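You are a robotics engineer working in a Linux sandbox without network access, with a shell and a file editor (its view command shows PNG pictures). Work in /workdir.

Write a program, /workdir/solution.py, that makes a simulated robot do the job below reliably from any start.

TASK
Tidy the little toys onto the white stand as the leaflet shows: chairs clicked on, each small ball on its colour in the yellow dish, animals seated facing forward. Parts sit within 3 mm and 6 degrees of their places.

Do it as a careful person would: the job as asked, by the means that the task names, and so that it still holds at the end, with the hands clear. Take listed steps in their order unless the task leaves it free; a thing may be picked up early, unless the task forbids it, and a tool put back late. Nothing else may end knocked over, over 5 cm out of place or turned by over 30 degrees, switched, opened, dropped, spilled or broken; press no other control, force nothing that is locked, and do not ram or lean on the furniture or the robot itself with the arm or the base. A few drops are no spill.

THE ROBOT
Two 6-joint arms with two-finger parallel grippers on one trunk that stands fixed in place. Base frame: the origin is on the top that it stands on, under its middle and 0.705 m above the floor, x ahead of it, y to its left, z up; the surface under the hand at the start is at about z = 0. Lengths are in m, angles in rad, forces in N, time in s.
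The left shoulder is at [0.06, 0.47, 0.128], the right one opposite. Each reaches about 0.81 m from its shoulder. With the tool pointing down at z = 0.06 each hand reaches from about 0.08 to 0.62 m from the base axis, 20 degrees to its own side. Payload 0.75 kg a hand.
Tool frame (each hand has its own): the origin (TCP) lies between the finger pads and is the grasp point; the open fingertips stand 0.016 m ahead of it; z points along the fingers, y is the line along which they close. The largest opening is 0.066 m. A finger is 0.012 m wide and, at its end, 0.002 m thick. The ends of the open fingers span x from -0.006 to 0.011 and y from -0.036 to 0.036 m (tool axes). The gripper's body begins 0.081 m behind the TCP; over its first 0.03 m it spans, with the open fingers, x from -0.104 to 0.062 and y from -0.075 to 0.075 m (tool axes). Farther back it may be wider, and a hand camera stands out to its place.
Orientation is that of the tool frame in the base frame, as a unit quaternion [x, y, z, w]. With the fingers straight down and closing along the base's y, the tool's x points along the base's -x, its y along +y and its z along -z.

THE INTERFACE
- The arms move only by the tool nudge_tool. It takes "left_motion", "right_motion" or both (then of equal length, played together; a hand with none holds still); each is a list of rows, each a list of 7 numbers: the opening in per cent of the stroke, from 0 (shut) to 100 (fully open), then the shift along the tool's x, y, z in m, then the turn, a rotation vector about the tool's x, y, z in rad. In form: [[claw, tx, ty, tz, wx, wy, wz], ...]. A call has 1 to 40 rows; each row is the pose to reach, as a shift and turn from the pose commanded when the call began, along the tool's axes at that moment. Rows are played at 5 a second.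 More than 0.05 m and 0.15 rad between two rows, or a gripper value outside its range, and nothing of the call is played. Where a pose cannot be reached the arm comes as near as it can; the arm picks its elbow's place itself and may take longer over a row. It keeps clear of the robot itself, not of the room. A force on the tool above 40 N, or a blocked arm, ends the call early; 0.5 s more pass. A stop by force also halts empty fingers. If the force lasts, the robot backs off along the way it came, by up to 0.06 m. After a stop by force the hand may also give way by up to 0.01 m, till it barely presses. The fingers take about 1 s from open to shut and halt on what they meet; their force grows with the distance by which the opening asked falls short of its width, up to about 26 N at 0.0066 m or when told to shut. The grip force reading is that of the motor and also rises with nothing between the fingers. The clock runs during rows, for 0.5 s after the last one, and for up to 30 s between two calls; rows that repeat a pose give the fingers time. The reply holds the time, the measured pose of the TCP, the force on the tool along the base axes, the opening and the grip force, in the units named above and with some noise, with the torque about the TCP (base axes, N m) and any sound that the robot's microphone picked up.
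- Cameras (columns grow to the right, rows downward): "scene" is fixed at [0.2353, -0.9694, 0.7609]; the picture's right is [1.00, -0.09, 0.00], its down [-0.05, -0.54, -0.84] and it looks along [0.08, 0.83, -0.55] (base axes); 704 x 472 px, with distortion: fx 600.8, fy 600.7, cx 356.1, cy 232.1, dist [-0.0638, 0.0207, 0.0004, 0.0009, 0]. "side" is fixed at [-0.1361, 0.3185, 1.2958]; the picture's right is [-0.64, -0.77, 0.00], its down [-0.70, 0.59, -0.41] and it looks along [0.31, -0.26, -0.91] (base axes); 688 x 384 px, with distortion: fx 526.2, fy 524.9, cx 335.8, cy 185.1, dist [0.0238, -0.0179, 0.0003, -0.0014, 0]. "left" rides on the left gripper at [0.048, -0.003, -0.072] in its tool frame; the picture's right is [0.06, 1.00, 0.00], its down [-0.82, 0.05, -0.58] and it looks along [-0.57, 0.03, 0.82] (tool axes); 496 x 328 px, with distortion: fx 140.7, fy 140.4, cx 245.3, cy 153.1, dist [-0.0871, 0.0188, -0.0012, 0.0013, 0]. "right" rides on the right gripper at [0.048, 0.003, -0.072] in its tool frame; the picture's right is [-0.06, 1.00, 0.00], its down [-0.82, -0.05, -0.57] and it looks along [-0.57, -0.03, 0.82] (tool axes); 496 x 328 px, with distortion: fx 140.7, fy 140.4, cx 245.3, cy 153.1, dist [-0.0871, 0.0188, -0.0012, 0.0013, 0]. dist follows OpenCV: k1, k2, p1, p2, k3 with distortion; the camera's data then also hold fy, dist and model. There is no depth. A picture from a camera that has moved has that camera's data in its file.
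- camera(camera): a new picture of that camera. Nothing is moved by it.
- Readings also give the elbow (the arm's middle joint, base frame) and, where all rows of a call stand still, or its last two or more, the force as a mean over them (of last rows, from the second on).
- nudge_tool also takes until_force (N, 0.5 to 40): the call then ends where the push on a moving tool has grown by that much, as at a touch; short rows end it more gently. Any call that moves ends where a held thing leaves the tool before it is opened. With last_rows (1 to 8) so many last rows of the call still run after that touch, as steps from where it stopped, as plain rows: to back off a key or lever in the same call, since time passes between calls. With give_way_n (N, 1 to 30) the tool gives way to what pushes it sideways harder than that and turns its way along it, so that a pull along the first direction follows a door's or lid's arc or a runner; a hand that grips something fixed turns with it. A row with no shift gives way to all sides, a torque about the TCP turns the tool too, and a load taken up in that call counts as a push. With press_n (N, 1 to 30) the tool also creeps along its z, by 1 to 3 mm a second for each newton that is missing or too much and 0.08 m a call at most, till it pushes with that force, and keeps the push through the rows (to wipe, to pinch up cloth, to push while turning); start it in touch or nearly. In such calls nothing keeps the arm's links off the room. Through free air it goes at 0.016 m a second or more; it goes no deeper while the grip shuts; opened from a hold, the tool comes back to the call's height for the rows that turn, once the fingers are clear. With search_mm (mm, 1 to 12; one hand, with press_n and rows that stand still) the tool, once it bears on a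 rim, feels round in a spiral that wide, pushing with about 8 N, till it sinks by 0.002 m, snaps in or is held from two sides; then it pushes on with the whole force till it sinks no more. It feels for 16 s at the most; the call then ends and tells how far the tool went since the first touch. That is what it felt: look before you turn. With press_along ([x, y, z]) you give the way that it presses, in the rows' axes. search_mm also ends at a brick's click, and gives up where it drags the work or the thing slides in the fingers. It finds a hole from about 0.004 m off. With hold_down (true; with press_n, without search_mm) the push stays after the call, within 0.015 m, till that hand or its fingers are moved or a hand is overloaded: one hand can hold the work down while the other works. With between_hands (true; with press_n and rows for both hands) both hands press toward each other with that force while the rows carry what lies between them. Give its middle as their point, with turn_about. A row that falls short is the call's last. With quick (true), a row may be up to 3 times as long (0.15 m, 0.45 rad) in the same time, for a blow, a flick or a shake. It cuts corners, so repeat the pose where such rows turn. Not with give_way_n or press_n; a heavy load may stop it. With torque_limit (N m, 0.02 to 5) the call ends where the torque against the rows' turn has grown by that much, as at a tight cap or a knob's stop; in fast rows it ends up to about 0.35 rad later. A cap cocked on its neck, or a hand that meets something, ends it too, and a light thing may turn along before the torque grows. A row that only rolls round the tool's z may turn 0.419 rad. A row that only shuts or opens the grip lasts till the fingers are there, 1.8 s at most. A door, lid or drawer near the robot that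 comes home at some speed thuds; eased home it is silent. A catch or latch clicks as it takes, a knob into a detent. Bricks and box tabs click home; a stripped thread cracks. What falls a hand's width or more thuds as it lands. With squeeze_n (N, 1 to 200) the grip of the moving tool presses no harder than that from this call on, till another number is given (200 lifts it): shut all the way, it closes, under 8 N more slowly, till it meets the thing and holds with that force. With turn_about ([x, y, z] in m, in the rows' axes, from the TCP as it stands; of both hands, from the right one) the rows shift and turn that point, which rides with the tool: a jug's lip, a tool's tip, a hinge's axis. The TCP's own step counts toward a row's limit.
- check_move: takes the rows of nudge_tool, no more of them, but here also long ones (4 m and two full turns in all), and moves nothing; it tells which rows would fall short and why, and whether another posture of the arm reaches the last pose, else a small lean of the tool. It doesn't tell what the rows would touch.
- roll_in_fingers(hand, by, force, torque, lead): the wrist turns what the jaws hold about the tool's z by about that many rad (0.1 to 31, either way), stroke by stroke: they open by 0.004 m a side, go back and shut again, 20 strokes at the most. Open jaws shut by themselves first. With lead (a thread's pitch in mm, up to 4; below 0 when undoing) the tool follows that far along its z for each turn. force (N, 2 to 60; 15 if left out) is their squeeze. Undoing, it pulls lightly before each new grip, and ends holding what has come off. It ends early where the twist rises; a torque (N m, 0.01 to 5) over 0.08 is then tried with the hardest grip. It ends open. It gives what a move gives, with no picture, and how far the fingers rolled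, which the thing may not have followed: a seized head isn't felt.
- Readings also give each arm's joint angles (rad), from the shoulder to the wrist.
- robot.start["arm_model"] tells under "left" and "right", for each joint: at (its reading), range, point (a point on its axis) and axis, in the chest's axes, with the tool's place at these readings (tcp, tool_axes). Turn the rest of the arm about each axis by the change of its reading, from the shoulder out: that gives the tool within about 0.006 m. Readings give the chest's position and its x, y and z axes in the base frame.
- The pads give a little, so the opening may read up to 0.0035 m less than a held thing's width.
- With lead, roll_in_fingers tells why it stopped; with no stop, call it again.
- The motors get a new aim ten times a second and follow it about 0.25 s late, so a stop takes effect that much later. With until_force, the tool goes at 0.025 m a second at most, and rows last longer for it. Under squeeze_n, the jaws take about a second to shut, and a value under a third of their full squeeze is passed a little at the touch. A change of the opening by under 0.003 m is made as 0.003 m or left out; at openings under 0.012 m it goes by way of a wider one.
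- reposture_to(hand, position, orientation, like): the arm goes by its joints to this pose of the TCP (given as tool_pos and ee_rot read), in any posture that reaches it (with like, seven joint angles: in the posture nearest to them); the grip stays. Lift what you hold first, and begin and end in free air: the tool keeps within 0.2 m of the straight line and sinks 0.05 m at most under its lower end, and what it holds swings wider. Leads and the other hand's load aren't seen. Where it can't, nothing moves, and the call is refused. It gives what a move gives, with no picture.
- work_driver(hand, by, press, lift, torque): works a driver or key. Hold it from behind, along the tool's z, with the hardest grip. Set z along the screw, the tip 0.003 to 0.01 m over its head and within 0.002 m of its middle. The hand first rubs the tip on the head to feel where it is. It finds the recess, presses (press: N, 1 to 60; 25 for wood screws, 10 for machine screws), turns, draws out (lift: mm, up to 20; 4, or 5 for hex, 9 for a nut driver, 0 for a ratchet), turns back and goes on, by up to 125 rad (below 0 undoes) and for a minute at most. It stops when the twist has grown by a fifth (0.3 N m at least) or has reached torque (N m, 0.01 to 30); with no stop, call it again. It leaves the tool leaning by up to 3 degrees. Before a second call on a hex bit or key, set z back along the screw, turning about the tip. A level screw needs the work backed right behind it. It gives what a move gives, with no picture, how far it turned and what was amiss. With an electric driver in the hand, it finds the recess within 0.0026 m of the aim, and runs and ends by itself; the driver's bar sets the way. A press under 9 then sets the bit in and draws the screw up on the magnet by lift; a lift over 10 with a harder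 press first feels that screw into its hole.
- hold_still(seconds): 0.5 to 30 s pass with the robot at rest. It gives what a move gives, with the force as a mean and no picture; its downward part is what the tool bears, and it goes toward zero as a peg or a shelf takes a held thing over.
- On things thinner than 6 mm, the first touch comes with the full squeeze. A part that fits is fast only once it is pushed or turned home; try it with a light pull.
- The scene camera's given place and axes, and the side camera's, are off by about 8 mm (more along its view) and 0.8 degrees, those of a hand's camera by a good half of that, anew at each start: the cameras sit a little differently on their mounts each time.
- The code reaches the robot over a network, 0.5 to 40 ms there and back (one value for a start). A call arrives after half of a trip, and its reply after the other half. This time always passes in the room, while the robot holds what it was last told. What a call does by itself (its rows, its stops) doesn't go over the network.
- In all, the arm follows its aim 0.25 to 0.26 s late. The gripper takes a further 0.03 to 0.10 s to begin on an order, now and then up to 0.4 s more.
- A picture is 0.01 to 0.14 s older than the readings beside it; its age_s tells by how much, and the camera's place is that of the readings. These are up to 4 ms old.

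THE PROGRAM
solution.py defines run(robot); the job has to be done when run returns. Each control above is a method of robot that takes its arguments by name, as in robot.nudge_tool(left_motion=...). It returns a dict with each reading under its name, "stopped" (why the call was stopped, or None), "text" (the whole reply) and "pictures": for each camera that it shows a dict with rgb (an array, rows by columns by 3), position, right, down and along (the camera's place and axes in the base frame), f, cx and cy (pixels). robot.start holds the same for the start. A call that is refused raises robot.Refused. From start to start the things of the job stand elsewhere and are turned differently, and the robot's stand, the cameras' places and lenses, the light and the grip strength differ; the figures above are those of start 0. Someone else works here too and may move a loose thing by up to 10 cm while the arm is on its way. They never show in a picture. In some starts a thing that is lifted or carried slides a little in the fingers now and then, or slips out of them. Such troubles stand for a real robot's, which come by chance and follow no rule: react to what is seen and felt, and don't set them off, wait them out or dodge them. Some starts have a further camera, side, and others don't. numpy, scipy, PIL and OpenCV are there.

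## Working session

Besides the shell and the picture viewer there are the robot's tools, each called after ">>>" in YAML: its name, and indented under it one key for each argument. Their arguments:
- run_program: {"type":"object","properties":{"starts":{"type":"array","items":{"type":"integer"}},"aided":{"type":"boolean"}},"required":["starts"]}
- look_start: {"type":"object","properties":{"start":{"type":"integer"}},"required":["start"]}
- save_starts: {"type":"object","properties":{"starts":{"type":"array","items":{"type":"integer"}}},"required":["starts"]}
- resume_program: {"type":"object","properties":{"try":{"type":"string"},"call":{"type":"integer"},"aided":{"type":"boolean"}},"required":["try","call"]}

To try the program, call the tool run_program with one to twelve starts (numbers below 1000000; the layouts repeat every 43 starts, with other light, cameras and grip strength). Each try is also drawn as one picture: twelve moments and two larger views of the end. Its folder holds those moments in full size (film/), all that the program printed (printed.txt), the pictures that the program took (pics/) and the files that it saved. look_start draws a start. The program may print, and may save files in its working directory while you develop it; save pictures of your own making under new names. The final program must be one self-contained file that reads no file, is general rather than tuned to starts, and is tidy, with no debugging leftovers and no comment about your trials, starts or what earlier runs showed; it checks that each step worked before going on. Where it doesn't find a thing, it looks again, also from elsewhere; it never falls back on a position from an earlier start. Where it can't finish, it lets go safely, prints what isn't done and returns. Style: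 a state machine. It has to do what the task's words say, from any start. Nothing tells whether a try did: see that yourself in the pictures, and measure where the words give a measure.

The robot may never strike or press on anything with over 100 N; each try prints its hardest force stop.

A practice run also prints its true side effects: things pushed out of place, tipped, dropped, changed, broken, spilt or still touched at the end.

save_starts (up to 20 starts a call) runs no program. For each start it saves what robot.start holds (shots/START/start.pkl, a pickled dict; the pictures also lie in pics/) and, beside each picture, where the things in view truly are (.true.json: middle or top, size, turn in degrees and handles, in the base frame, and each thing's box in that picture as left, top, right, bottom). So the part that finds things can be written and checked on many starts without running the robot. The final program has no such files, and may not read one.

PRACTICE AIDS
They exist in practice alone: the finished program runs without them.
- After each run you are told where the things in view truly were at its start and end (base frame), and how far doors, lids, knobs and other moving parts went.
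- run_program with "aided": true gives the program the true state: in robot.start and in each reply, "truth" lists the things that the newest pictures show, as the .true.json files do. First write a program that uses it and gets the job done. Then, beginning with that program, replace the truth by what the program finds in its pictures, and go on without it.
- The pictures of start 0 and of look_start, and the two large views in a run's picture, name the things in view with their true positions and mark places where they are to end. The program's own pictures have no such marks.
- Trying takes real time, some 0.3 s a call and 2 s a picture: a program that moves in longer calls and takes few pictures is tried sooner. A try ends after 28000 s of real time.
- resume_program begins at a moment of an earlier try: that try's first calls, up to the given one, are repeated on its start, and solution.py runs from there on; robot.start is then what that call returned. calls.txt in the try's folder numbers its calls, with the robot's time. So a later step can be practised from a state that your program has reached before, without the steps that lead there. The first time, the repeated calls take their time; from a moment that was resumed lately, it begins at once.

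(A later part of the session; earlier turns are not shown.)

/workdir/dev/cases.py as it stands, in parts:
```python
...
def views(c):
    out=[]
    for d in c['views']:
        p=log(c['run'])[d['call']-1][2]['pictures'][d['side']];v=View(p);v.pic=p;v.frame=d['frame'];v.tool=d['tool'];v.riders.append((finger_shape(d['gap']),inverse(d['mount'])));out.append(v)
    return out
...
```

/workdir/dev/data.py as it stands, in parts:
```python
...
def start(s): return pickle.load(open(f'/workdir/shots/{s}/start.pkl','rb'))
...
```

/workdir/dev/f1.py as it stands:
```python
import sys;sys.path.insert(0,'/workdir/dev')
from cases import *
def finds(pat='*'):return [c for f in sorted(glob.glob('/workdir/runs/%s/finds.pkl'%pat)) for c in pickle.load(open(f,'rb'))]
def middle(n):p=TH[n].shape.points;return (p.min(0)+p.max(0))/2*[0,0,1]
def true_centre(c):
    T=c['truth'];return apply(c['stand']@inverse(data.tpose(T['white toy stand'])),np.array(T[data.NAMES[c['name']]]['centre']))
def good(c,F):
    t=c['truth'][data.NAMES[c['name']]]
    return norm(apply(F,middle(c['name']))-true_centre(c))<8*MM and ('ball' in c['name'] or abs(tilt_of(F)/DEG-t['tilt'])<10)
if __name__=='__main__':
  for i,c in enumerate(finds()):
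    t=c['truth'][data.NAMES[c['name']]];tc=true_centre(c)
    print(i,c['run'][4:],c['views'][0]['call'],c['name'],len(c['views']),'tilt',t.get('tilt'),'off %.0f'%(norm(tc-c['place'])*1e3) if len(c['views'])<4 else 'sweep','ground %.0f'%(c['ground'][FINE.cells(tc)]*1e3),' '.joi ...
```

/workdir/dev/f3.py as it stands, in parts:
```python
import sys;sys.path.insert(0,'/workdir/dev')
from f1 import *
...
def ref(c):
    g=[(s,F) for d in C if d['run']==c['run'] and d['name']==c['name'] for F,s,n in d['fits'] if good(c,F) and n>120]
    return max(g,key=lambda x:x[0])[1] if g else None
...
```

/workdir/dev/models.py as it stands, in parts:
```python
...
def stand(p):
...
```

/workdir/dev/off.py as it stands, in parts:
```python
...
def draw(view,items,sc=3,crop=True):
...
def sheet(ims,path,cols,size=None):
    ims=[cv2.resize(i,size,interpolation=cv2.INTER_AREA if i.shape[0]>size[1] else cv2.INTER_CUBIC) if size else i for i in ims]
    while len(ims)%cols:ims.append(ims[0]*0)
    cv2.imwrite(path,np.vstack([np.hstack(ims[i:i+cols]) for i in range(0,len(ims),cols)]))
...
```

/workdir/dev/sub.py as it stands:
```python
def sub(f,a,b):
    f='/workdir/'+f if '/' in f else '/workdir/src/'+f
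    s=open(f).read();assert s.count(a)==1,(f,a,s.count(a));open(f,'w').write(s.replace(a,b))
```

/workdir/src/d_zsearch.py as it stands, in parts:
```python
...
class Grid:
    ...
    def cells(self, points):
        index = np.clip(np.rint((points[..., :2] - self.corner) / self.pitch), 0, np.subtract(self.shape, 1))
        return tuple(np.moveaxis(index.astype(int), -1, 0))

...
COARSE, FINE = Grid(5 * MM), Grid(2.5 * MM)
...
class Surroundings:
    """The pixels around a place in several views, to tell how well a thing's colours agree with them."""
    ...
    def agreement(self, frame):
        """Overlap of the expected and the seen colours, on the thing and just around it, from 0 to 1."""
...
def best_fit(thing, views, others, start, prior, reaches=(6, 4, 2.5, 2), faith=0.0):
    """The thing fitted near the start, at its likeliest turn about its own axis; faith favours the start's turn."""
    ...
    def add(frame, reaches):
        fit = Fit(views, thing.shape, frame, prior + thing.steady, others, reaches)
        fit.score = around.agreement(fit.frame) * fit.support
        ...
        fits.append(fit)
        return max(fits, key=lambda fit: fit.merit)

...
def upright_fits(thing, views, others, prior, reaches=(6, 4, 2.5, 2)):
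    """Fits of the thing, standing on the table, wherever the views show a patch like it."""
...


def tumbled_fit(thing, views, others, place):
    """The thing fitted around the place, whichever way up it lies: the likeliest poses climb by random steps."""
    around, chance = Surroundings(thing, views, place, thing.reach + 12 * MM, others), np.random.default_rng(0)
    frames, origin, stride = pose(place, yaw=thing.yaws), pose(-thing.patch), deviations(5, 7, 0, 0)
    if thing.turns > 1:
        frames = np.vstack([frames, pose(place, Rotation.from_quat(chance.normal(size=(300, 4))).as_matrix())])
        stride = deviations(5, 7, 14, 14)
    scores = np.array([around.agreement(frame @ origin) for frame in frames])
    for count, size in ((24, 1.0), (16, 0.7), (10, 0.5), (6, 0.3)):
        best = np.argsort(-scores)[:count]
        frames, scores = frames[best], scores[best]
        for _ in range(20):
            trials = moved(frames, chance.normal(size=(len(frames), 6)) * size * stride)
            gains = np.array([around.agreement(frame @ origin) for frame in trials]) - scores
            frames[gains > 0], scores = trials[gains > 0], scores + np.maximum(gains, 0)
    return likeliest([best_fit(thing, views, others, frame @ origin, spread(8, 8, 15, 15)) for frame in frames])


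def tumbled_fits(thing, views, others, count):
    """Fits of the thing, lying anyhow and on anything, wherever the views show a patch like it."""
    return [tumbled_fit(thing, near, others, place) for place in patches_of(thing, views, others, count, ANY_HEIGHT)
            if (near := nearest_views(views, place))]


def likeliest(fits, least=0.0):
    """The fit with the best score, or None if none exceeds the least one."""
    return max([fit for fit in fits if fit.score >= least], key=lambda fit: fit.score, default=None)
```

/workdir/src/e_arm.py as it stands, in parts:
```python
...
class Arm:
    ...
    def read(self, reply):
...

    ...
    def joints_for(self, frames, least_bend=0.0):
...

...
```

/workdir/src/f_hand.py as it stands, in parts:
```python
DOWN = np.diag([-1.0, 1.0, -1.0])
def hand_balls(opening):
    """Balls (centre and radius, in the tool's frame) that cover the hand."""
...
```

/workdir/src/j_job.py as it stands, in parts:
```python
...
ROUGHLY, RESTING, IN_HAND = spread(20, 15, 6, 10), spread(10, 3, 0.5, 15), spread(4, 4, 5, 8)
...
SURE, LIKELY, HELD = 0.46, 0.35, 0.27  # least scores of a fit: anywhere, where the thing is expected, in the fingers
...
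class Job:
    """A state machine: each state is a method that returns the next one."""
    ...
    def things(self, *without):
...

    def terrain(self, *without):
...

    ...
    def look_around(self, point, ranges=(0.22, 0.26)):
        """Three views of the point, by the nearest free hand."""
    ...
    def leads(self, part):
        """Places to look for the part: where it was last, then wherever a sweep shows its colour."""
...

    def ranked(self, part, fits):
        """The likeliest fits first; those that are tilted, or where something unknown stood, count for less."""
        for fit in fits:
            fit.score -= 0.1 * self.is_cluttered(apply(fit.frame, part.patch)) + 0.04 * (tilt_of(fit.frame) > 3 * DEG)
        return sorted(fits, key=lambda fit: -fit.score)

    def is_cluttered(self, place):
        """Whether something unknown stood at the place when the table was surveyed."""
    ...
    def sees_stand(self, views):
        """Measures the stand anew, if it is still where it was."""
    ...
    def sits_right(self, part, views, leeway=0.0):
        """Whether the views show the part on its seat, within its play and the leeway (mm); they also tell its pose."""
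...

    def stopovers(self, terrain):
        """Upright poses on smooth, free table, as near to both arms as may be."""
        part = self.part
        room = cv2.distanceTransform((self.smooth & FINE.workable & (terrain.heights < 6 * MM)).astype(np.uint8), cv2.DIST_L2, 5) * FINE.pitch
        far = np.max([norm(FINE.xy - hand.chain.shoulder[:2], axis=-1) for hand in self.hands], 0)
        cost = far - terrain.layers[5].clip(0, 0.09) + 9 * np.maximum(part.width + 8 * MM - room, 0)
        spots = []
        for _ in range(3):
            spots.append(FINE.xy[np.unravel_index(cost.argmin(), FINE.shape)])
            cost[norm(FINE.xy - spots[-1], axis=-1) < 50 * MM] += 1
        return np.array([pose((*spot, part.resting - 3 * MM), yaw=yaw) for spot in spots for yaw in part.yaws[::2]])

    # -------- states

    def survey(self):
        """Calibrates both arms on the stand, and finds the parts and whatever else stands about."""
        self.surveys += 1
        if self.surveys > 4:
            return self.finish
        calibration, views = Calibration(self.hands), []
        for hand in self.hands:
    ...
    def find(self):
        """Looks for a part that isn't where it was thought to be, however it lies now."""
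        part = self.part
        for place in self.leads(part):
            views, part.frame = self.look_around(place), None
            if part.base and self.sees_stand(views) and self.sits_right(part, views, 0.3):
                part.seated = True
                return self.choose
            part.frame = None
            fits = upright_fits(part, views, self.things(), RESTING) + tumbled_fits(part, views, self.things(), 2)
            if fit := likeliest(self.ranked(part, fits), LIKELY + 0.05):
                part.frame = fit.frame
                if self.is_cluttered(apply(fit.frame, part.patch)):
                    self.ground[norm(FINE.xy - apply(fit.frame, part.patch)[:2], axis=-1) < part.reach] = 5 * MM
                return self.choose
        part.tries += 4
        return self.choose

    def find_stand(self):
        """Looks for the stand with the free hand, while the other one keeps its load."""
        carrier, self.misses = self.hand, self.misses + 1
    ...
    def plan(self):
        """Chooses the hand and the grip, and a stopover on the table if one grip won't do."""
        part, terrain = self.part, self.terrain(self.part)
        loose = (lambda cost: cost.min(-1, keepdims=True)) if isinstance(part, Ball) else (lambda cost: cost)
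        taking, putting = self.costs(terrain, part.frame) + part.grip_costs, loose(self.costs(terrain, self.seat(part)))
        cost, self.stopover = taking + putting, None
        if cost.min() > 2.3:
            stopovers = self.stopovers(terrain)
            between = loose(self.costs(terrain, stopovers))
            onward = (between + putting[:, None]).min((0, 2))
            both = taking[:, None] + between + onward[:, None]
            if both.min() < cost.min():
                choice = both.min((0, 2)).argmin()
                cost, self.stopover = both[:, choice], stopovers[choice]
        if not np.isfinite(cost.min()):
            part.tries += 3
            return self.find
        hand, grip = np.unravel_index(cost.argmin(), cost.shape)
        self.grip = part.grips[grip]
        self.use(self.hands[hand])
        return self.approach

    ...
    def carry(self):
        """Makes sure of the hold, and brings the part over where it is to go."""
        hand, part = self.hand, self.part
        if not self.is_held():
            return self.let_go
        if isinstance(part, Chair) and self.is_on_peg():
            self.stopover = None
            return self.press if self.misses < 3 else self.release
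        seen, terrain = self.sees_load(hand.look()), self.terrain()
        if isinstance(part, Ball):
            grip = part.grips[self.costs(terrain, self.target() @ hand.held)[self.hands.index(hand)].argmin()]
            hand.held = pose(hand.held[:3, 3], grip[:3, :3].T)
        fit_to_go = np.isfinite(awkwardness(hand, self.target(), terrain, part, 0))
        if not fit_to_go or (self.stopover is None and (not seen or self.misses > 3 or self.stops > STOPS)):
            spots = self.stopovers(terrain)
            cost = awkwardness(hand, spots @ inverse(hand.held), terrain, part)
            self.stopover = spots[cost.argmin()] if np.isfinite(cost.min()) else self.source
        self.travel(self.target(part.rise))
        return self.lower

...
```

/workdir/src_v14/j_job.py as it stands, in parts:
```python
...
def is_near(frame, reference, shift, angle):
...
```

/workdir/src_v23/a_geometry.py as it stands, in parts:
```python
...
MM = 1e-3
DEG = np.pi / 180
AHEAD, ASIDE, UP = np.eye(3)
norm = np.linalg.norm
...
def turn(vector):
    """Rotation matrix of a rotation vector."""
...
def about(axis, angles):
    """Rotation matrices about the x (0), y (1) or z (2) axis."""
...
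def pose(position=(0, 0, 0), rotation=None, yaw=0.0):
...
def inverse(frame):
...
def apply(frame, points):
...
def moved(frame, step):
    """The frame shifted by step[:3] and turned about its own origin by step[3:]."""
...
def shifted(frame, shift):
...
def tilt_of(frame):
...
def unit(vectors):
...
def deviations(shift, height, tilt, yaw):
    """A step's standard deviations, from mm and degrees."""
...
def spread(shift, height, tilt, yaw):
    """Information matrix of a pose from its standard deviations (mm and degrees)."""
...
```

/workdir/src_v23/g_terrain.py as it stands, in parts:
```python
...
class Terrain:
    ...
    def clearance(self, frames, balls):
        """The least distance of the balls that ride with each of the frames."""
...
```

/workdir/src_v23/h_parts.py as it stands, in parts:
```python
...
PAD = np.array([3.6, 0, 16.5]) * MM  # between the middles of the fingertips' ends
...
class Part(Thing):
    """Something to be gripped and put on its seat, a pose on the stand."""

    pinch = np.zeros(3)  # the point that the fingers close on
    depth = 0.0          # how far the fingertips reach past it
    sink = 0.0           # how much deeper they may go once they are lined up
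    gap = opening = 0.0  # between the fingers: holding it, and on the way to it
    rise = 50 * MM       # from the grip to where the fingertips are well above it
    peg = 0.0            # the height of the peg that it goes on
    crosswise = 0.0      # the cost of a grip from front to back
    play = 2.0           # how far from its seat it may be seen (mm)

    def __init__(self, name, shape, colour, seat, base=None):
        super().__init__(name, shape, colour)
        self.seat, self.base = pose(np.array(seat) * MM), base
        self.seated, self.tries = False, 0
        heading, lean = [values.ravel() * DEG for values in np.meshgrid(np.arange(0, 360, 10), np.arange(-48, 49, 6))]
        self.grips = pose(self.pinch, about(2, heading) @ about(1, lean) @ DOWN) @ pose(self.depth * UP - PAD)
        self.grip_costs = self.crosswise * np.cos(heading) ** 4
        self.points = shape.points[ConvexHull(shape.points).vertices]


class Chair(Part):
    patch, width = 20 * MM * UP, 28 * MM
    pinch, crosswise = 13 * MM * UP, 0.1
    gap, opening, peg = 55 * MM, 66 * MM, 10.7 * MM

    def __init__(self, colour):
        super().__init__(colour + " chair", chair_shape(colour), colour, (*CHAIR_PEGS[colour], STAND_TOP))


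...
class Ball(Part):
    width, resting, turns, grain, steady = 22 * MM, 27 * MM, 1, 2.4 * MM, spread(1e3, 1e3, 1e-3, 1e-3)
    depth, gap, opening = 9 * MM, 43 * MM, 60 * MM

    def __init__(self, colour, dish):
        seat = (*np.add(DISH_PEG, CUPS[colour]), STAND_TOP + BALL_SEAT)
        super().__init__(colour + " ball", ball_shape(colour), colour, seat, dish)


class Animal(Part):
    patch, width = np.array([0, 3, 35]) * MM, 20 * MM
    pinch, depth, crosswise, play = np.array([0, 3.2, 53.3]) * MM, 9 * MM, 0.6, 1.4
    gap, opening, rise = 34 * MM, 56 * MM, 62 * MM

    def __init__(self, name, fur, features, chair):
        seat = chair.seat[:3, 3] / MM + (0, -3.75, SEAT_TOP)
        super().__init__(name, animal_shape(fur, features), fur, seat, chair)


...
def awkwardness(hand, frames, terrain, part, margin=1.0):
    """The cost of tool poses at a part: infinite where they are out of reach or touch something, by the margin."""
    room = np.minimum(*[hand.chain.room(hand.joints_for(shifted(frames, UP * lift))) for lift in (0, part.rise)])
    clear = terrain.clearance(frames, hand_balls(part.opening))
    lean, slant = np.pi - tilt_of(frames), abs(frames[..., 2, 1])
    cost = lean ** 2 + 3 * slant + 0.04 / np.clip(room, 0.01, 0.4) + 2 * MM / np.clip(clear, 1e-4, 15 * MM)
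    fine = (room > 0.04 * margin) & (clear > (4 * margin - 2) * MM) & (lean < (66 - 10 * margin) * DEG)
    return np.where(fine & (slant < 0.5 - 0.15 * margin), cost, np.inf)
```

View /workdir/v/p.png

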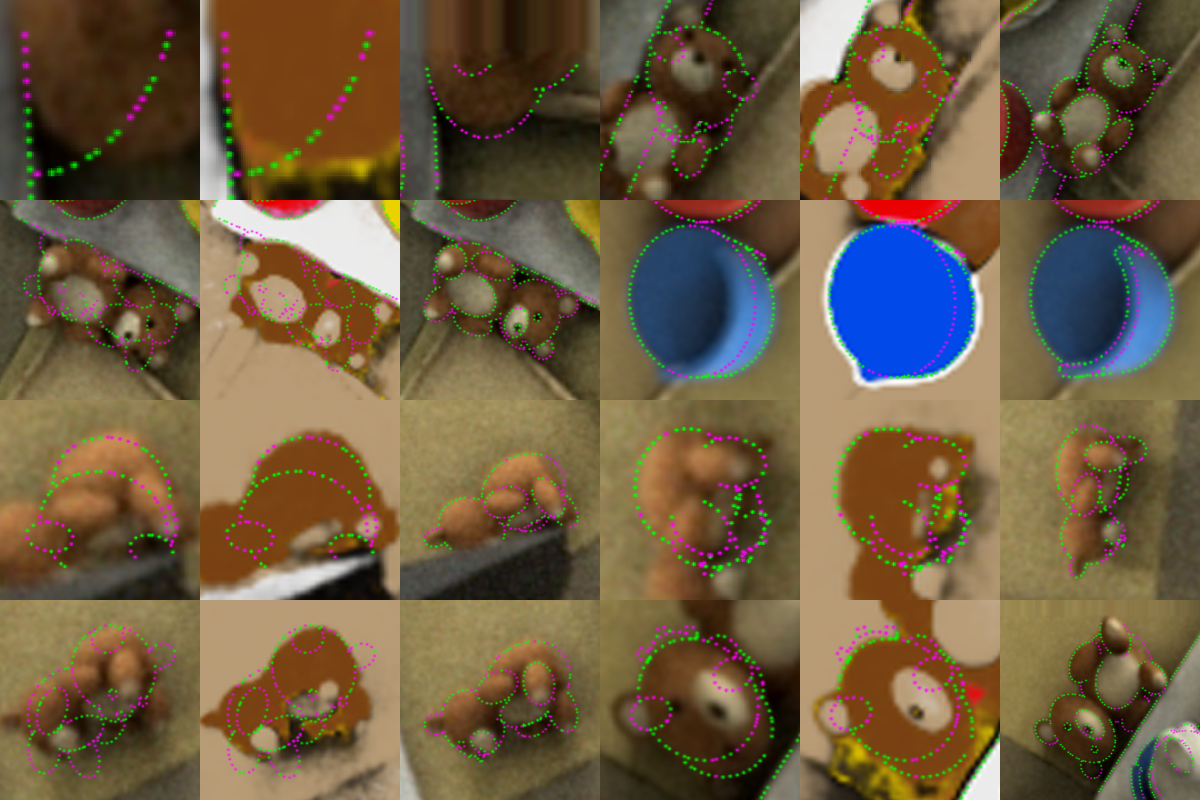

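```bash
cd /workdir && cat dev/sub.py dev/lib.py dev/cases.py | head -60; cat > /tmp/ed1.py <<'EOF'
import sys;sys.path.insert(0,'/workdir/dev')
from sub import sub
f='/workdir/src/d_zsearch.py'
s=open(f).read()
a=s[s.index('def tumbled_fit('):s.index('def tumbled_fits(')]
b='''def tumbled_fit(thing, views, others, place):
    """The thing fitted around the place, whichever way up it lies: the likeliest poses climb by random steps."""
    around, chance = Surroundings(thing, views, place, thing.reach + 12 * MM, others), np.random.default_rng(0)
    corners, origin = thing.shape.points - thing.patch, pose(-thing.patch)
    stride = deviations(5, 5, *[14 * (thing.turns > 1)] * 2)

    def scored(frames):
        frames[:, 2, 3] += np.maximum(-apply(frames, corners)[..., 2].min(1), 0)
        return np.array([around.agreement(frame @ origin) for frame in frames])

    frames = pose(place, yaw=thing.yaws)
    if thing.turns > 1:
        turns = Rotation.from_quat(chance.normal(size=(900, 4))).as_matrix()
        frames = np.vstack([frames, pose(place + chance.normal(size=(900, 3)) * 8 * MM, turns)])
    scores = scored(frames)
    for count, size in ((40, 1.0), (24, 0.7), (12, 0.5), (6, 0.3)):
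        best = np.argsort(-scores)[:count]
        frames, scores = frames[best], scores[best]
        for _ in range(20):
            trials = moved(frames, chance.normal(size=(len(frames), 6)) * size * stride)
            gains = scored(trials) - scores
            frames[gains > 0], scores = trials[gains > 0], scores + np.maximum(gains, 0)
    return likeliest([best_fit(thing, views, others, frame @ origin, spread(8, 8, 15, 15)) for frame in frames])


'''
open(f,'w').write(s.replace(a,b))
EOF
python /tmp/ed1.py && python build.py && time OMP_NUM_THREADS=1 python dev/f3.py
```

```text
def sub(f,a,b):
    f='/workdir/'+f if '/' in f else '/workdir/src/'+f
    s=open(f).read();assert s.count(a)==1,(f,a,s.count(a));open(f,'w').write(s.replace(a,b))
import glob
for _f in sorted(glob.glob('/workdir/src/[a-y]*.py')):
    exec(compile(open(_f).read(), _f, 'exec'))
import sys;sys.path.insert(0,'/workdir/dev')
from off import *
import glob,functools
TH={p.name:p for p in leaflet_parts()};TH['stand']=Stand()
@functools.lru_cache(2)
def log(run):return load(run).log
def cases(pat='0*'):return [c for f in sorted(glob.glob('/workdir/runs/%s/cases.pkl'%pat)) for c in pickle.load(open(f,'rb'))['cases']]
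def views(c):
    out=[]
    for d in c['views']:
        p=log(c['run'])[d['call']-1][2]['pictures'][d['side']];v=View(p);v.pic=p;v.frame=d['frame'];v.tool=d['tool'];v.riders.append((finger_shape(d['gap']),inverse(d['mount'])));out.append(v)
    return out
def others(c):return [(TH[n].shape,f) for n,f in c['others']]
def err(c,F):
    """position (mm, stand axes), yaw and tilt errors against the truth"""
    T=c['truth'];t=T.get(data.NAMES[c['name']])
    if t is None:return np.full(5,np.nan)
    tp=c['stand']@inverse(data.tpose(T['white toy stand']))@data.tpose(t)
    mid=TH[c['name']].shape.points;mid=(mid.min(0)+mid.max(0))/2*[0,0,1]
    if 'ball' in c['name']:return np.r_[(F-tp)[:3,3]/MM,0,0]
    return np.r_[(apply(F,mid)-apply(tp,mid))/MM,wrap(yaw_of(F)-yaw_of(tp))/DEG,tilt_of(F)/DEG-t['tilt']]
def tag(c):return '%s c%d %s %s'%(c['run'],c['views'][0]['call'],c['state'],c['name'])
def picture(c,F,size=260):
    v=views(c)[0];sh=TH[c['name']].shape;a=draw(v,[(sh,F)]+others(c),4)
    keep=v.pic;v.pic={'rgb':cls(v)[...,::-1]};b=draw(v,[(sh,F)]+others(c),4);v.pic=keep
    return [cv2.resize(x,(size,size),interpolation=cv2.INTER_AREA) for x in(a,b)]
1669 lines
52 start40 rabbit agree true 0.85 found 0.80 off [ -8.9   8.7  20.1 106.1 -97.7  90.6] BAD 0.41/64 8.9s
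56 start40 rabbit agree true 0.85 found 0.82 off [  -8.9    7.4   20.1  113.3 -103.2   84.1] BAD 0.46/66 9.2s
68 start42 rabbit agree true 0.84 found 0.82 off [  -7.5  -25.8   -6.2 -120.8   35.    -2.6] BAD 0.45/83 9.8s
70 start42 bear agree true 0.74 found 0.50 off [   5.9  -17.7   16.3  -94.2   -8.  -130.7] BAD 0.33/43 2.8s
58 of 62 1 start0 bear agree true 0.75 found 0.75 off [ 0.3 -0.4 -1.2  0.6  0.6 -0.2] ok 0.51/190 8.4s
real	5m1.176s
user	9m50.759s
sys	0m1.405s
```

View /workdir/v/p.png

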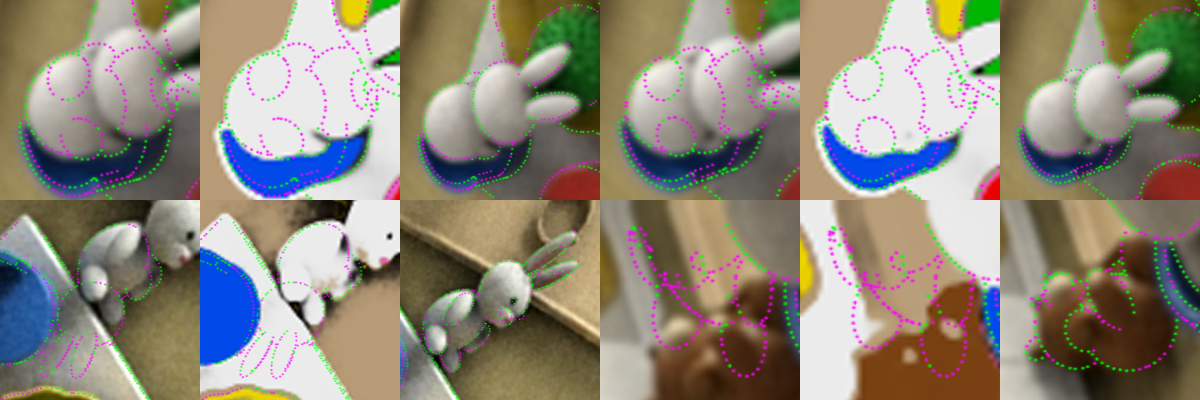

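```bash
cd /workdir && python dev/f1.py | cut -c1-170
```

```text
0 start0 92 red chair 3 tilt 11 off 190 ground 5 *0.79/143 0.38/26
1 start0 303 bear 3 tilt 111 off 78 ground 5 0.20/48 0.31/34
2 start0 312 bear 9 tilt 111 sweep ground 5 *0.49/230 0.24/73 *0.50/228 0.25/38 0.19/57
3 start0 332 bear 3 tilt 111 off 5 ground 5 0.27/24 0.38/28
4 start0 339 bear 3 tilt 111 off 4 ground 5 0.35/35 0.37/26
5 start0 347 bear 3 tilt 111 off 727 ground 5 0.27/36 0.22/87
6 start0 354 bear 9 tilt 111 sweep ground 5 *0.49/217 0.23/62 0.17/43 0.16/30 0.19/76
7 start0 374 bear 3 tilt 111 off 5 ground 5 0.29/25 0.25/26
8 start0 383 bear 3 tilt 111 off 728 ground 5 0.16/30
9 start0 390 bear 3 tilt 111 off 263 ground 5 0.38/54 0.32/25
10 start0 396 bear 9 tilt 111 sweep ground 5 *0.49/226 0.23/66 0.27/107 0.21/66 0.19/78
11 start0 416 bear 3 tilt 111 off 4 ground 5 0.30/28 0.38/25
12 start0 423 bear 3 tilt 111 off 28 ground 5 0.35/27 0.28/99
13 start0 432 bear 3 tilt 111 off 735 ground 5 0.15/32
14 start33 114 dish 3 tilt 0 off 91 ground 5 0.70/127 0.17/5
15 start33 225 green ball 3 tilt 78 off 61 ground 5 *0.68/78 0.26/24
16 start34 64 blue chair 3 tilt 14 off 59 ground 5 0.66/165 0.08/23
17 start34 73 blue chair 3 tilt 14 off 11 ground 5 *0.86/244 0.52/21
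18 start34 150 dish 3 tilt 0 off 76 ground 5 *0.75/621 0.51/39
19 start35 59 blue chair 3 tilt 0 off 5 ground 5 *0.83/230 0.56/24
20 start35 128 dish 3 tilt 0 off 78 ground 5 *0.57/435
21 start35 177 blue ball 3 tilt 123 off 93 ground 5 *0.88/100 0.38/15
22 start35 352 bear 3 tilt 90 off 118 ground 5 0.39/56 0.43/22
23 start35 361 bear 9 tilt 90 sweep ground 5 0.35/93 0.24/36 0.23/64 0.24/51 0.22/64
24 start35 379 bear 3 tilt 90 off 732 ground 5 
25 start35 384 bear 3 tilt 90 off 19 ground 5 *0.53/210 *0.53/212
26 start35 391 bear 3 tilt 90 off 4 ground 5 *0.53/172 *0.53/176
27 start35 399 bear 3 tilt 90 off 4 ground 5 0.43/23 0.43/24
28 start35 407 bear 9 tilt 90 sweep ground 5 *0.55/182 *0.55/187 0.23/67 0.34/23 0.20/67
29 start35 427 bear 3 tilt 90 off 4 ground 5 0.29/47 *0.55/192
30 start35 435 bear 3 tilt 90 off 5 ground 5 0.25/59 0.28/66
31 start35 443 bear 9 tilt 90 sweep ground 5 *0.50/164 0.24/62 0.22/73 0.24/61 0.26/35
32 start35 463 bear 3 tilt 90 off 4 ground 5 0.32/82 0.26/41
33 start35 472 bear 3 tilt 90 off 733 ground 5 0.14/39 0.08/29
34 start35 478 bear 3 tilt 90 off 720 ground 5 0.09/30 0.06/18
35 start36 93 red chair 3 tilt 0 off 47 ground 5 *0.69/209 0.50/27
36 start36 155 dish 3 tilt 0 off 78 ground 5 *0.71/731 0.42/11
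37 start36 318 bear 3 tilt 0 off 68 ground 5 *0.67/198 0.31/26
38 start38 253 bear 3 tilt 92 off 109 ground 5 0.38/41 0.24/15
39 start38 261 bear 9 tilt 92 sweep ground 5 *0.48/291 0.21/57 0.21/57 0.20/55 0.19/50
40 start38 281 bear 3 tilt 92 off 4 ground 5 0.25/42 *0.54/232
41 start38 287 bear 3 tilt 92 off 5 ground 5 0.33/23 0.34/25
42 start38 293 bear 9 tilt 92 sweep ground 5 *0.44/257 0.19/70 0.21/55 0.19/46 0.25/31
43 start38 313 bear 3 tilt 92 off 4 ground 5 0.33/17 0.38/12
44 start38 322 bear 3 tilt 92 off 417 ground 5 0.38/45 0.39/54
45 start38 331 bear 3 tilt 92 off 429 ground 5 0.10/59 0.10/57
46 start38 341 bear 9 tilt 92 sweep ground 5 *0.52/309 0.19/71 0.23/26 0.19/59 0.22/11
47 start38 361 bear 3 tilt 92 off 4 ground 5 0.28/40 *0.52/224
48 start38 369 bear 3 tilt 92 off 5 ground 5 0.34/17 *0.47/233
49 start40 175 pink ball 3 tilt 18 off 41 ground 5 *0.71/77 0.10/10
50 start40 262 rabbit 3 tilt 81 off 74 ground 5 0.30/52 0.37/83
51 start40 270 rabbit 9 tilt 81 sweep ground 5 0.37/87 0.26/8 0.30/23 0.28/69 0.26/47
52 start40 290 rabbit 3 tilt 81 off 29 ground 5 0.37/62 0.33/55
53 start40 299 rabbit 3 tilt 81 off 506 ground 5 0.46/33 0.34/34
54 start40 307 rabbit 3 tilt 81 off 478 ground 5 0.34/70
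55 start40 314 rabbit 9 tilt 81 sweep ground 5 *0.63/185 0.24/8 0.28/21 0.27/74 0.25/56
56 start40 334 rabbit 3 tilt 81 off 13 ground 5 0.49/65 *0.61/177
57 start41 64 blue chair 3 tilt 18 off 34 ground 5 *0.84/229 0.38/29
58 start41 310 bear 3 tilt 0 off 64 ground 5 *0.70/213 0.26/28
59 start41 334 bear 3 tilt 121 off 74 ground 5 0.33/40 *0.58/180
60 start41 342 bear 3 tilt 121 off 42 ground 5 *0.58/193 0.39/102
61 start41 351 bear 3 tilt 121 off 42 ground 5 0.33/90 0.31/36
62 start41 359 bear 9 tilt 121 sweep ground 5 *0.57/215 0.25/41 0.23/86 0.20/49 0.22/62
63 start41 379 bear 3 tilt 121 off 3 ground 5 0.38/72 *0.38/87
64 start41 387 bear 3 tilt 121 off 262 ground 5 0.54/29 0.48/33
65 start41 397 bear 3 tilt 121 off 57 ground 5 *0.53/173 *0.54/174
66 start42 48 rabbit 9 tilt 0 sweep ground 38 *0.61/278 0.32/32 0.32/66 0.27/42 0.28/101
67 start42 67 rabbit 3 tilt 0 off 14 ground 35 0.40/22 *0.64/204
68 start42 256 rabbit 3 tilt 78 off 92 ground 5 0.47/70 0.33/26
69 start42 264 rabbit 3 tilt 78 off 45 ground 5 *0.64/306
70 start42 336 bear 3 tilt 93 off 141 ground 5 0.30/20 0.27/22
71 start42 344 bear 9 tilt 93 sweep ground 5 *0.43/170 0.23/76 0.21/39 0.20/46 *0.39/145
72 start42 363 bear 3 tilt 93 off 5 ground 5 0.37/23 *0.45/213
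73 start42 370 bear 3 tilt 93 off 5 ground 5 0.27/23 0.30/76
74 start42 380 bear 9 tilt 93 sweep ground 5 *0.44/175 0.22/72 0.20/62 *0.41/156 0.21/33
75 start42 399 bear 3 tilt 93 off 5 ground 5 0.37/21 *0.45/211
76 start42 406 bear 3 tilt 93 off 6 ground 5 0.30/68 0.30/19
77 start42 416 bear 9 tilt 93 sweep ground 5 *0.43/165 0.20/62 *0.42/166 0.23/40 0.12/41
78 start42 435 bear 3 tilt 93 off 4 ground 5 0.33/16 *0.49/240
79 start42 442 bear 3 tilt 93 off 6 ground 5 0.27/67 0.33/15
80 start42 452 bear 9 tilt 93 sweep ground 5 *0.43/175 *0.40/157 0.22/57 0.21/61 0.21/48
81 start42 471 bear 3 tilt 93 off 4 ground 5 0.33/19 *0.45/212
82 start42 478 bear 3 tilt 93 off 6 ground 5 0.30/71 0.33/19
83 start42 488 bear 9 tilt 93 sweep ground 5 *0.44/177 0.19/68 *0.41/157 0.20/38 0.20/48
84 start42 507 bear 3 tilt 93 off 4 ground 5 0.32/19 0.31/20
85 start42 514 bear 3 tilt 93 off 2 ground 5 0.30/41 0.19/24
86 start42 521 bear 3 tilt 93 off 223 ground 5 0.40/36 0.21/25
87 start54 147 blue ball 3 tilt 3 off 89 ground 5 *0.81/95 0.27/13
88 start54 269 rabbit 3 tilt 71 off 56 ground 5 *0.69/261 *0.69/261
```

```bash
cd /workdir && cat > /tmp/ed2.py <<'EOF'
import sys;sys.path.insert(0,'/workdir/dev')
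from sub import sub
sub('d_zsearch.py','''        best = np.argsort(-scores)[:count]
        frames, scores = frames[best], scores[best]
''','''        best = []
        for index in np.argsort(-scores):
            if len(best) < count and not any(is_near(frames[index], frames[other], 10, 30) for other in best):
                best.append(index)
        frames, scores = frames[best], scores[best]
''')
sub('d_zsearch.py','''    for count, size in ((40, 1.0), (24, 0.7), (12, 0.5), (6, 0.3)):''','''    for count, size in ((40, 1.0), (24, 0.7), (14, 0.5), (10, 0.3)):''')
sub('d_zsearch.py','''    return likeliest([best_fit(thing, views, others, frame @ origin, spread(8, 8, 15, 15)) for frame in frames])''',
'''    return max([best_fit(thing, views, others, frame @ origin, spread(8, 8, 15, 15)) for frame in frames],
               key=lambda fit: fit.merit)''')

sub('h_parts.py','''    crosswise = 0.0      # the cost of a grip from front to back
''','''    crosswise = 0.0      # the cost of a grip from front to back
    leaning = 48         # how far a grip may lean from its axis (degrees)
''')
sub('h_parts.py','''        heading, lean = [values.ravel() * DEG for values in np.meshgrid(np.arange(0, 360, 10), np.arange(-48, 49, 6))]
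        self.grips = pose(self.pinch, about(2, heading) @ about(1, lean) @ DOWN) @ pose(self.depth * UP - PAD)
        self.grip_costs = self.crosswise * np.cos(heading) ** 4
''','''        heading, lean, depth = [values.ravel() for values in np.meshgrid(
            np.arange(0, 360, 10) * DEG, np.arange(-self.leaning, self.leaning + 1, 6) * DEG, self.depths)]
        self.grips = pose(self.pinch, about(2, heading) @ about(1, lean) @ DOWN) @ pose(depth[:, None] * UP - PAD)
        self.grip_costs = self.crosswise * np.cos(heading) ** 4 + 2 * (depth < depth.max())
''')
sub('h_parts.py','''    depth = 0.0          # how far the fingertips reach past it
''','''    depths = [0.0]       # how far the fingertips may reach past it
''')
sub('h_parts.py','''    pinch, crosswise = 13 * MM * UP, 0.1
''','''    pinch, crosswise, leaning = 13 * MM * UP, 0.1, 120
''')
sub('h_parts.py','''    depth, gap, opening = 9 * MM, 43 * MM, 60 * MM''','''    depths, gap, opening = [9 * MM], 43 * MM, 60 * MM''')
sub('h_parts.py','''    pinch, depth, crosswise, play = np.array([0, 3.2, 53.3]) * MM, 9 * MM, 0.6, 1.4
    gap, opening, rise = 34 * MM, 56 * MM, 62 * MM
''','''    pinch, depths, crosswise, leaning = np.array([0, 3.2, 53.3]) * MM, [9 * MM, 4.5 * MM], 0.6, 120
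    gap, opening, rise, play = 34 * MM, 56 * MM, 62 * MM, 1.4
''')
s=open('/workdir/src/h_parts.py').read()
a=s[s.index('    room = np.minimum(*[hand.chain.room'):]
sub('h_parts.py',a,'''    lean, slant = np.pi - tilt_of(frames), abs(frames[..., 2, 1])
    costs, chosen = np.full(lean.shape, np.inf), (lean < (66 - 10 * margin) * DEG) & (slant < 0.5 - 0.15 * margin)
    frames, lean, slant = frames[chosen], lean[chosen], slant[chosen]
    room = np.minimum(*[hand.chain.room(hand.joints_for(shifted(frames, UP * lift))) for lift in (0, part.rise)])
    clear = terrain.clearance(frames, hand_balls(part.opening))
    cost = lean ** 2 + 3 * slant + 0.04 / np.clip(room, 0.01, 0.4) + 2 * MM / np.clip(clear, 1e-4, 15 * MM)
    costs[chosen] = np.where((room > 0.04 * margin) & (clear > (4 * margin - 2) * MM), cost, np.inf)
    return costs
''')

s=open('/workdir/src/j_job.py').read()
a=s[s.index('    def stopovers(self, terrain):'):s.index('    # -------- states')]
sub('j_job.py',a,'''    def stopovers(self, terrain):
        """Poses on smooth, free table, as near to both arms as may be: upright, and lying if the part lies now."""
        part, tilt = self.part, tilt_of(self.part.frame)
        attitudes, radius = [pose((part.resting - 3 * MM) * UP)], part.width + 8 * MM
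        if 50 * DEG < tilt < (part.leaning + 60) * DEG > 120 * DEG:
            level = turn(unit(np.cross(UP, part.frame[:3, 2])) * (np.pi / 2 - tilt)) @ part.frame[:3, :3]
            lying = pose(rotation=level) @ pose(-part.patch)
            attitudes, radius = attitudes + [shifted(lying, -UP * apply(lying, part.points))], part.reach
        free = self.smooth & FINE.workable & (terrain.heights < 6 * MM)
        room = cv2.distanceTransform(free.astype(np.uint8), cv2.DIST_L2, 5) * FINE.pitch
        far = np.max([norm(FINE.xy - hand.chain.shoulder[:2], axis=-1) for hand in self.hands], 0)
        cost, spots = far - terrain.layers[5].clip(0, 0.09) + 9 * np.maximum(radius - room, 0), []
        for _ in range(3):
            spots.append(FINE.xy[np.unravel_index(cost.argmin(), FINE.shape)])
            cost[norm(FINE.xy - spots[-1], axis=-1) < 50 * MM] += 1
        return np.array([pose((*spot, 0), yaw=yaw) @ attitude
                         for attitude in attitudes for spot in spots for yaw in part.yaws[::2]])

'''.replace("shifted(lying, -UP * apply(lying, part.points))","shifted(lying, -UP * apply(lying, part.points)[:, 2].min())").replace("if 50 * DEG < tilt < (part.leaning + 60) * DEG > 120 * DEG:","if tilt > 50 * DEG and part.leaning > 90:"))
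sub('j_job.py','''            between = loose(self.costs(terrain, stopovers))
            onward = (between + putting[:, None]).min((0, 2))
            both = taking[:, None] + between + onward[:, None]
            if both.min() < cost.min():
                choice = both.min((0, 2)).argmin()
                cost, self.stopover = both[:, choice], stopovers[choice]
''','''            between, onward = loose(self.costs(terrain, stopovers)), putting
            for _ in range(2):
                by_way = between + (between + (part.grip_costs + onward)[:, None]).min((0, 2))[:, None]
                onward = np.minimum(putting, by_way.min(1))
            both = taking[:, None] + by_way
            if both.min() < cost.min():
                choice = both.min((0, 2)).argmin()
                cost, self.stopover = both[:, choice], stopovers[choice]
''')
sub('j_job.py','''            cost = awkwardness(hand, spots @ inverse(hand.held), terrain, part)
''','''            cost = awkwardness(hand, spots @ inverse(hand.held), terrain, part) + 2 * tilt_of(spots)
''')
EOF
python /tmp/ed2.py && python build.py && cat > dev/plans2.py <<'EOF'
"""Plans for lying animals, without the robot."""
import sys;sys.path.insert(0,'/workdir/dev')
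from f3 import *
def job(s):
    r=Rb();r.start=data.start(s);J=Job(r);J.use=lambda h:setattr(J,'hand',h);return J
def chain(J,p):
    J.part=p;o='';t=time.process_time()
    for k in range(4):
        if J.plan()!=J.approach:o+=' NONE';break
        o+=' %s rel%.0f abs%.0f d%.1f'%(J.hand.side[0],180-tilt_of(J.grip)/DEG,180-tilt_of(p.frame@J.grip)/DEG,-(apply(inverse(J.grip),p.pinch)-PAD)[2]*1e3)
        if J.stopover is None:break
        p.frame=J.stopover;o+=' ->%s'%('L' if tilt_of(p.frame)>.5 else 'U')
    else:o+=' LOOP'
    return o+' (%.1fs)'%(time.process_time()-t)
if __name__=='__main__':
  done=set()
  for i,c in enumerate(C):
    if 'ball' in c['name'] or (c['run'],c['name']) in done or c['truth'][data.NAMES[c['name']]]['tilt']<5:continue
    R=ref(c)
    if R is None:continue
    done.add((c['run'],c['name']));J=job(int(c['run'].split('start')[1])%43)
    J.ground=c['ground'];J.smooth=J.ground<.006;O=dict(c['others']);J.stand.frame=c['stand']
    for p in J.parts:p.frame=O.get(p.name)
    p=[p for p in J.parts if p.name==c['name']][0];p.frame=R
    print(i,c['run'],c['name'],'tilt %.0f'%(tilt_of(R)/DEG),apply(R,p.pinch)*1e3,chain(J,p),flush=True)
EOF
python dev/plans2.py
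```

```text
1685 lines
0 024_start0 red chair tilt 12 [199.3 185.3  21.7]  l rel6 abs6 d-0.0 (0.2s)
1 024_start0 bear tilt 111 [295.9 135.8  19.4]  NONE (1.3s)
16 024_start34 blue chair tilt 14 [229.7 202.8  25.2]  l rel6 abs10 d-0.0 (0.2s)
22 024_start35 bear tilt 89 [506.8 102.9  19.7]  l rel96 abs7 d9.0 ->L r rel42 abs48 d9.0 (2.1s)
38 024_start38 bear tilt 91 [397.4 107.   16.4]  NONE (1.2s)
50 024_start40 rabbit tilt 82 [351.8  44.1  81.4]  l rel48 abs34 d9.0 ->U l rel12 abs12 d9.0 (1.3s)
57 024_start41 blue chair tilt 18 [179.5 182.8  20.9]  l rel12 abs6 d-0.0 (0.2s)
59 024_start41 bear tilt 122 [406.5   8.1  59.1]  NONE (1.3s)
68 024_start42 rabbit tilt 78 [350.5 -89.7  27.8]  r rel54 abs24 d9.0 ->U l rel18 abs18 d9.0 (1.3s)
70 024_start42 bear tilt 93 [516.1 -84.4  16.4]  NONE (1.2s)
88 024_start54 rabbit tilt 71 [ 281.9 -102.1   31. ]  r rel36 abs35 d9.0 (0.2s)
```

```bash
cd /workdir && cat > dev/plans3.py <<'EOF'
import sys;sys.path.insert(0,'/workdir/dev')
from plans2 import *
ims=[]
for i in (1,38,59,70):
    c=C[i];R=ref(c);J=job(int(c['run'].split('start')[1])%43)
    J.ground=c['ground'];J.smooth=J.ground<.006;O=dict(c['others']);J.stand.frame=c['stand']
    for p in J.parts:p.frame=O.get(p.name)
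    p=[p for p in J.parts if p.name==c['name']][0];p.frame=R;J.part=p;t=J.terrain(p)
    F=R@p.grips;lean=np.pi-tilt_of(F);sl=abs(F[:,2,1]);cl=t.clearance(F,hand_balls(p.opening));ok=(lean<56*DEG)&(sl<.35)
    room=np.max([np.minimum(*[h.chain.room(h.joints_for(shifted(F,UP*l))) for l in(0,p.rise)]) for h in J.hands],0)
    print(i,'axes x',R[:3,0],'z',R[:3,2],'n',ok.sum(),'reach',(ok&(room>.04)).sum(),'clear',np.sort(cl[ok&(room>.04)])[::-1][:5]*1e3,'best any',cl[ok].max()*1e3)
    for op in (.05,.046):print('   opening',op,t.clearance(F[ok&(room>.04)],hand_balls(op)).max()*1e3)
    k=FINE.cells(apply(R,p.pinch));h=J.terrain().heights[k[0]-40:k[0]+40,k[1]-40:k[1]+40][::-1,::-1]
    ims.append(cv2.resize(cv2.applyColorMap(np.clip(h/.1*255,0,255).astype(np.uint8),cv2.COLORMAP_JET),(320,320),interpolation=0))
    cc=[d for d in C if d['run']==c['run'] and d['name']==c['name'] and len(d['views'])==3 and norm(true_centre(d)-d['place'])<.02][0]
    ims.append(cv2.resize(draw(views(cc)[1],[(p.shape,R)],4,False)[0:900,400:1600],(320,320)))
sheet(ims,'/workdir/v/p.png',4)
EOF
python dev/plans3.py
```

```text
1 axes x [ 0.   0.9 -0.4] z [-0.9 -0.2 -0.4] n 176 reach 176 clear [-5.  -5.  -5.1 -5.1 -5.5] best any -4.999944834985802
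   opening 0.05 -5.753239377279243
   opening 0.046 -6.270694527870706
38 axes x [ 0.9 -0.2  0.3] z [ 0.2  1.  -0. ] n 232 reach 223 clear [-8.5 -8.5 -8.8 -9.  -9. ] best any -8.513511754533063
   opening 0.05 -9.03818457175052
   opening 0.046 -8.75478340888074
59 axes x [-0.6  0.2 -0.8] z [ 0.8  0.2 -0.5] n 180 reach 38 clear [ -7.6  -7.6 -11.9 -12.5 -12.5] best any -3.121207496806999
   opening 0.05 -7.740559532521868
   opening 0.046 -7.02743966587667
70 axes x [-0.5 -0.7 -0.6] z [ 0.8 -0.6 -0.1] n 224 reach 55 clear [-15.  -15.6 -16.2 -16.2 -16.8] best any -14.975694899031327
   opening 0.05 -12.118305424620965
   opening 0.046 -10.790572544374673
```

View /workdir/v/p.png

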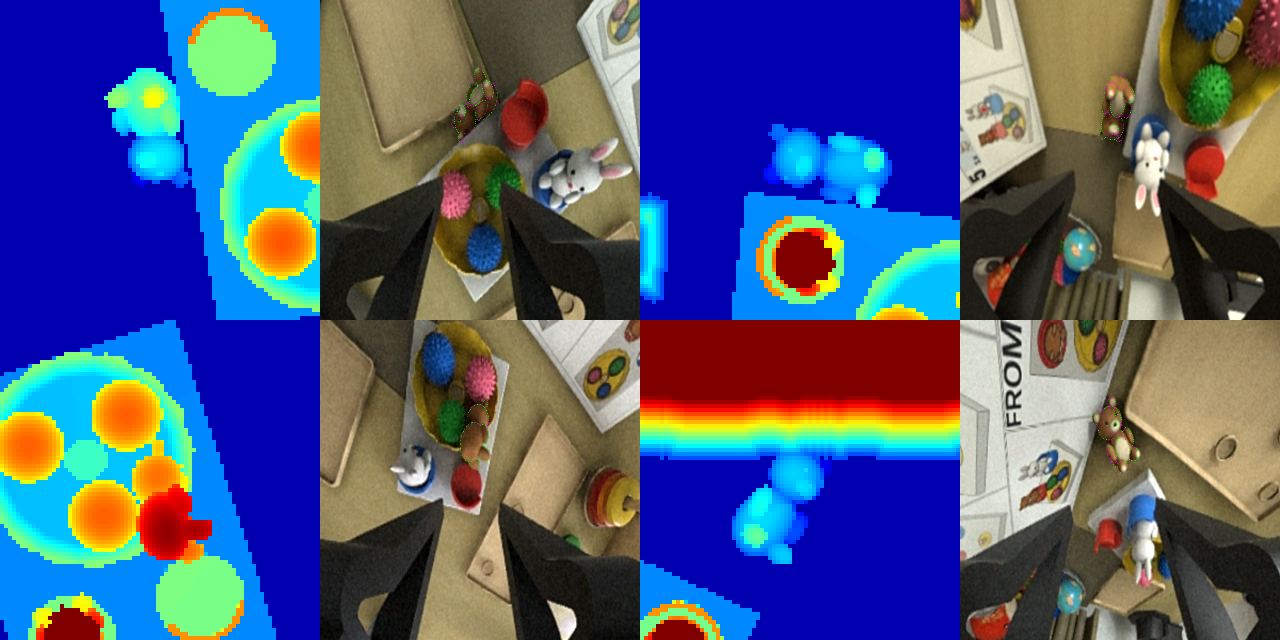

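```bash
cd /workdir && cat > /tmp/ed3.py <<'EOF'
import sys;sys.path.insert(0,'/workdir/dev')
from sub import sub
sub('j_job.py','''        """The likeliest fits first; those that are tilted, or where something unknown stood, count for less."""
        for fit in fits:
            fit.score -= 0.1 * self.is_cluttered(apply(fit.frame, part.patch)) + 0.04 * (tilt_of(fit.frame) > 3 * DEG)
''','''        """The likeliest fits first; those on few edges, tilted, or where something unknown stood, count for less."""
        for fit in fits:
            fit.score *= fit.count / (fit.count + 20)
            fit.score -= 0.1 * self.is_cluttered(apply(fit.frame, part.patch)) + 0.03 * (tilt_of(fit.frame) > 3 * DEG)
''')
s=open('/workdir/src/j_job.py').read()
a=s[s.index('        for place in self.leads(part):'):s.index('        part.tries += 4')]
sub('j_job.py',a,'''        for place in self.leads(part):
            for _ in range(2):
                views, part.frame = self.look_around(place), None
                if part.base and self.sees_stand(views) and self.sits_right(part, views, 0.3):
                    part.seated = True
                    return self.choose
                part.frame = None
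                fits = upright_fits(part, views, self.things(), RESTING) + tumbled_fits(part, views, self.things(), 2)
                if not (fit := likeliest(self.ranked(part, fits), 0.15)):
                    break
                looked_at, place = place, apply(fit.frame, part.patch)
                if fit.score > (LIKELY if norm(place - looked_at) < 40 * MM else SURE):
                    part.frame = fit.frame
                    if self.is_cluttered(place):
                        self.ground[norm(FINE.xy - place[:2], axis=-1) < part.reach] = 5 * MM
                    return self.choose
''')
EOF
python /tmp/ed3.py && python build.py && (time OMP_NUM_THREADS=1 python dev/f3.py) 2>&1 | tail -12
```

```text
1690 lines
52 start40 rabbit agree true 0.85 found 0.70 off [ -18.1   10.9   19.   -89.3   54.6 -124.5] BAD 0.45/69 10.9s
56 start40 rabbit agree true 0.85 found 0.81 off [  -8.6    7.5   20.2  115.6 -102.5   82. ] BAD 0.47/70 10.8s
70 start42 bear agree true 0.74 found 0.50 off [  14.3   -7.1   -0.4   37.7 -121.9  110.4] BAD 0.35/44 3.8s
59 of 62 1 start0 bear agree true 0.75 found 0.75 off [ 0.3 -0.3 -1.2  0.5  0.7 -0.2] ok 0.50/191 11.0s

real	6m26.450s
user	12m30.663s
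sys	0m1.346s
```

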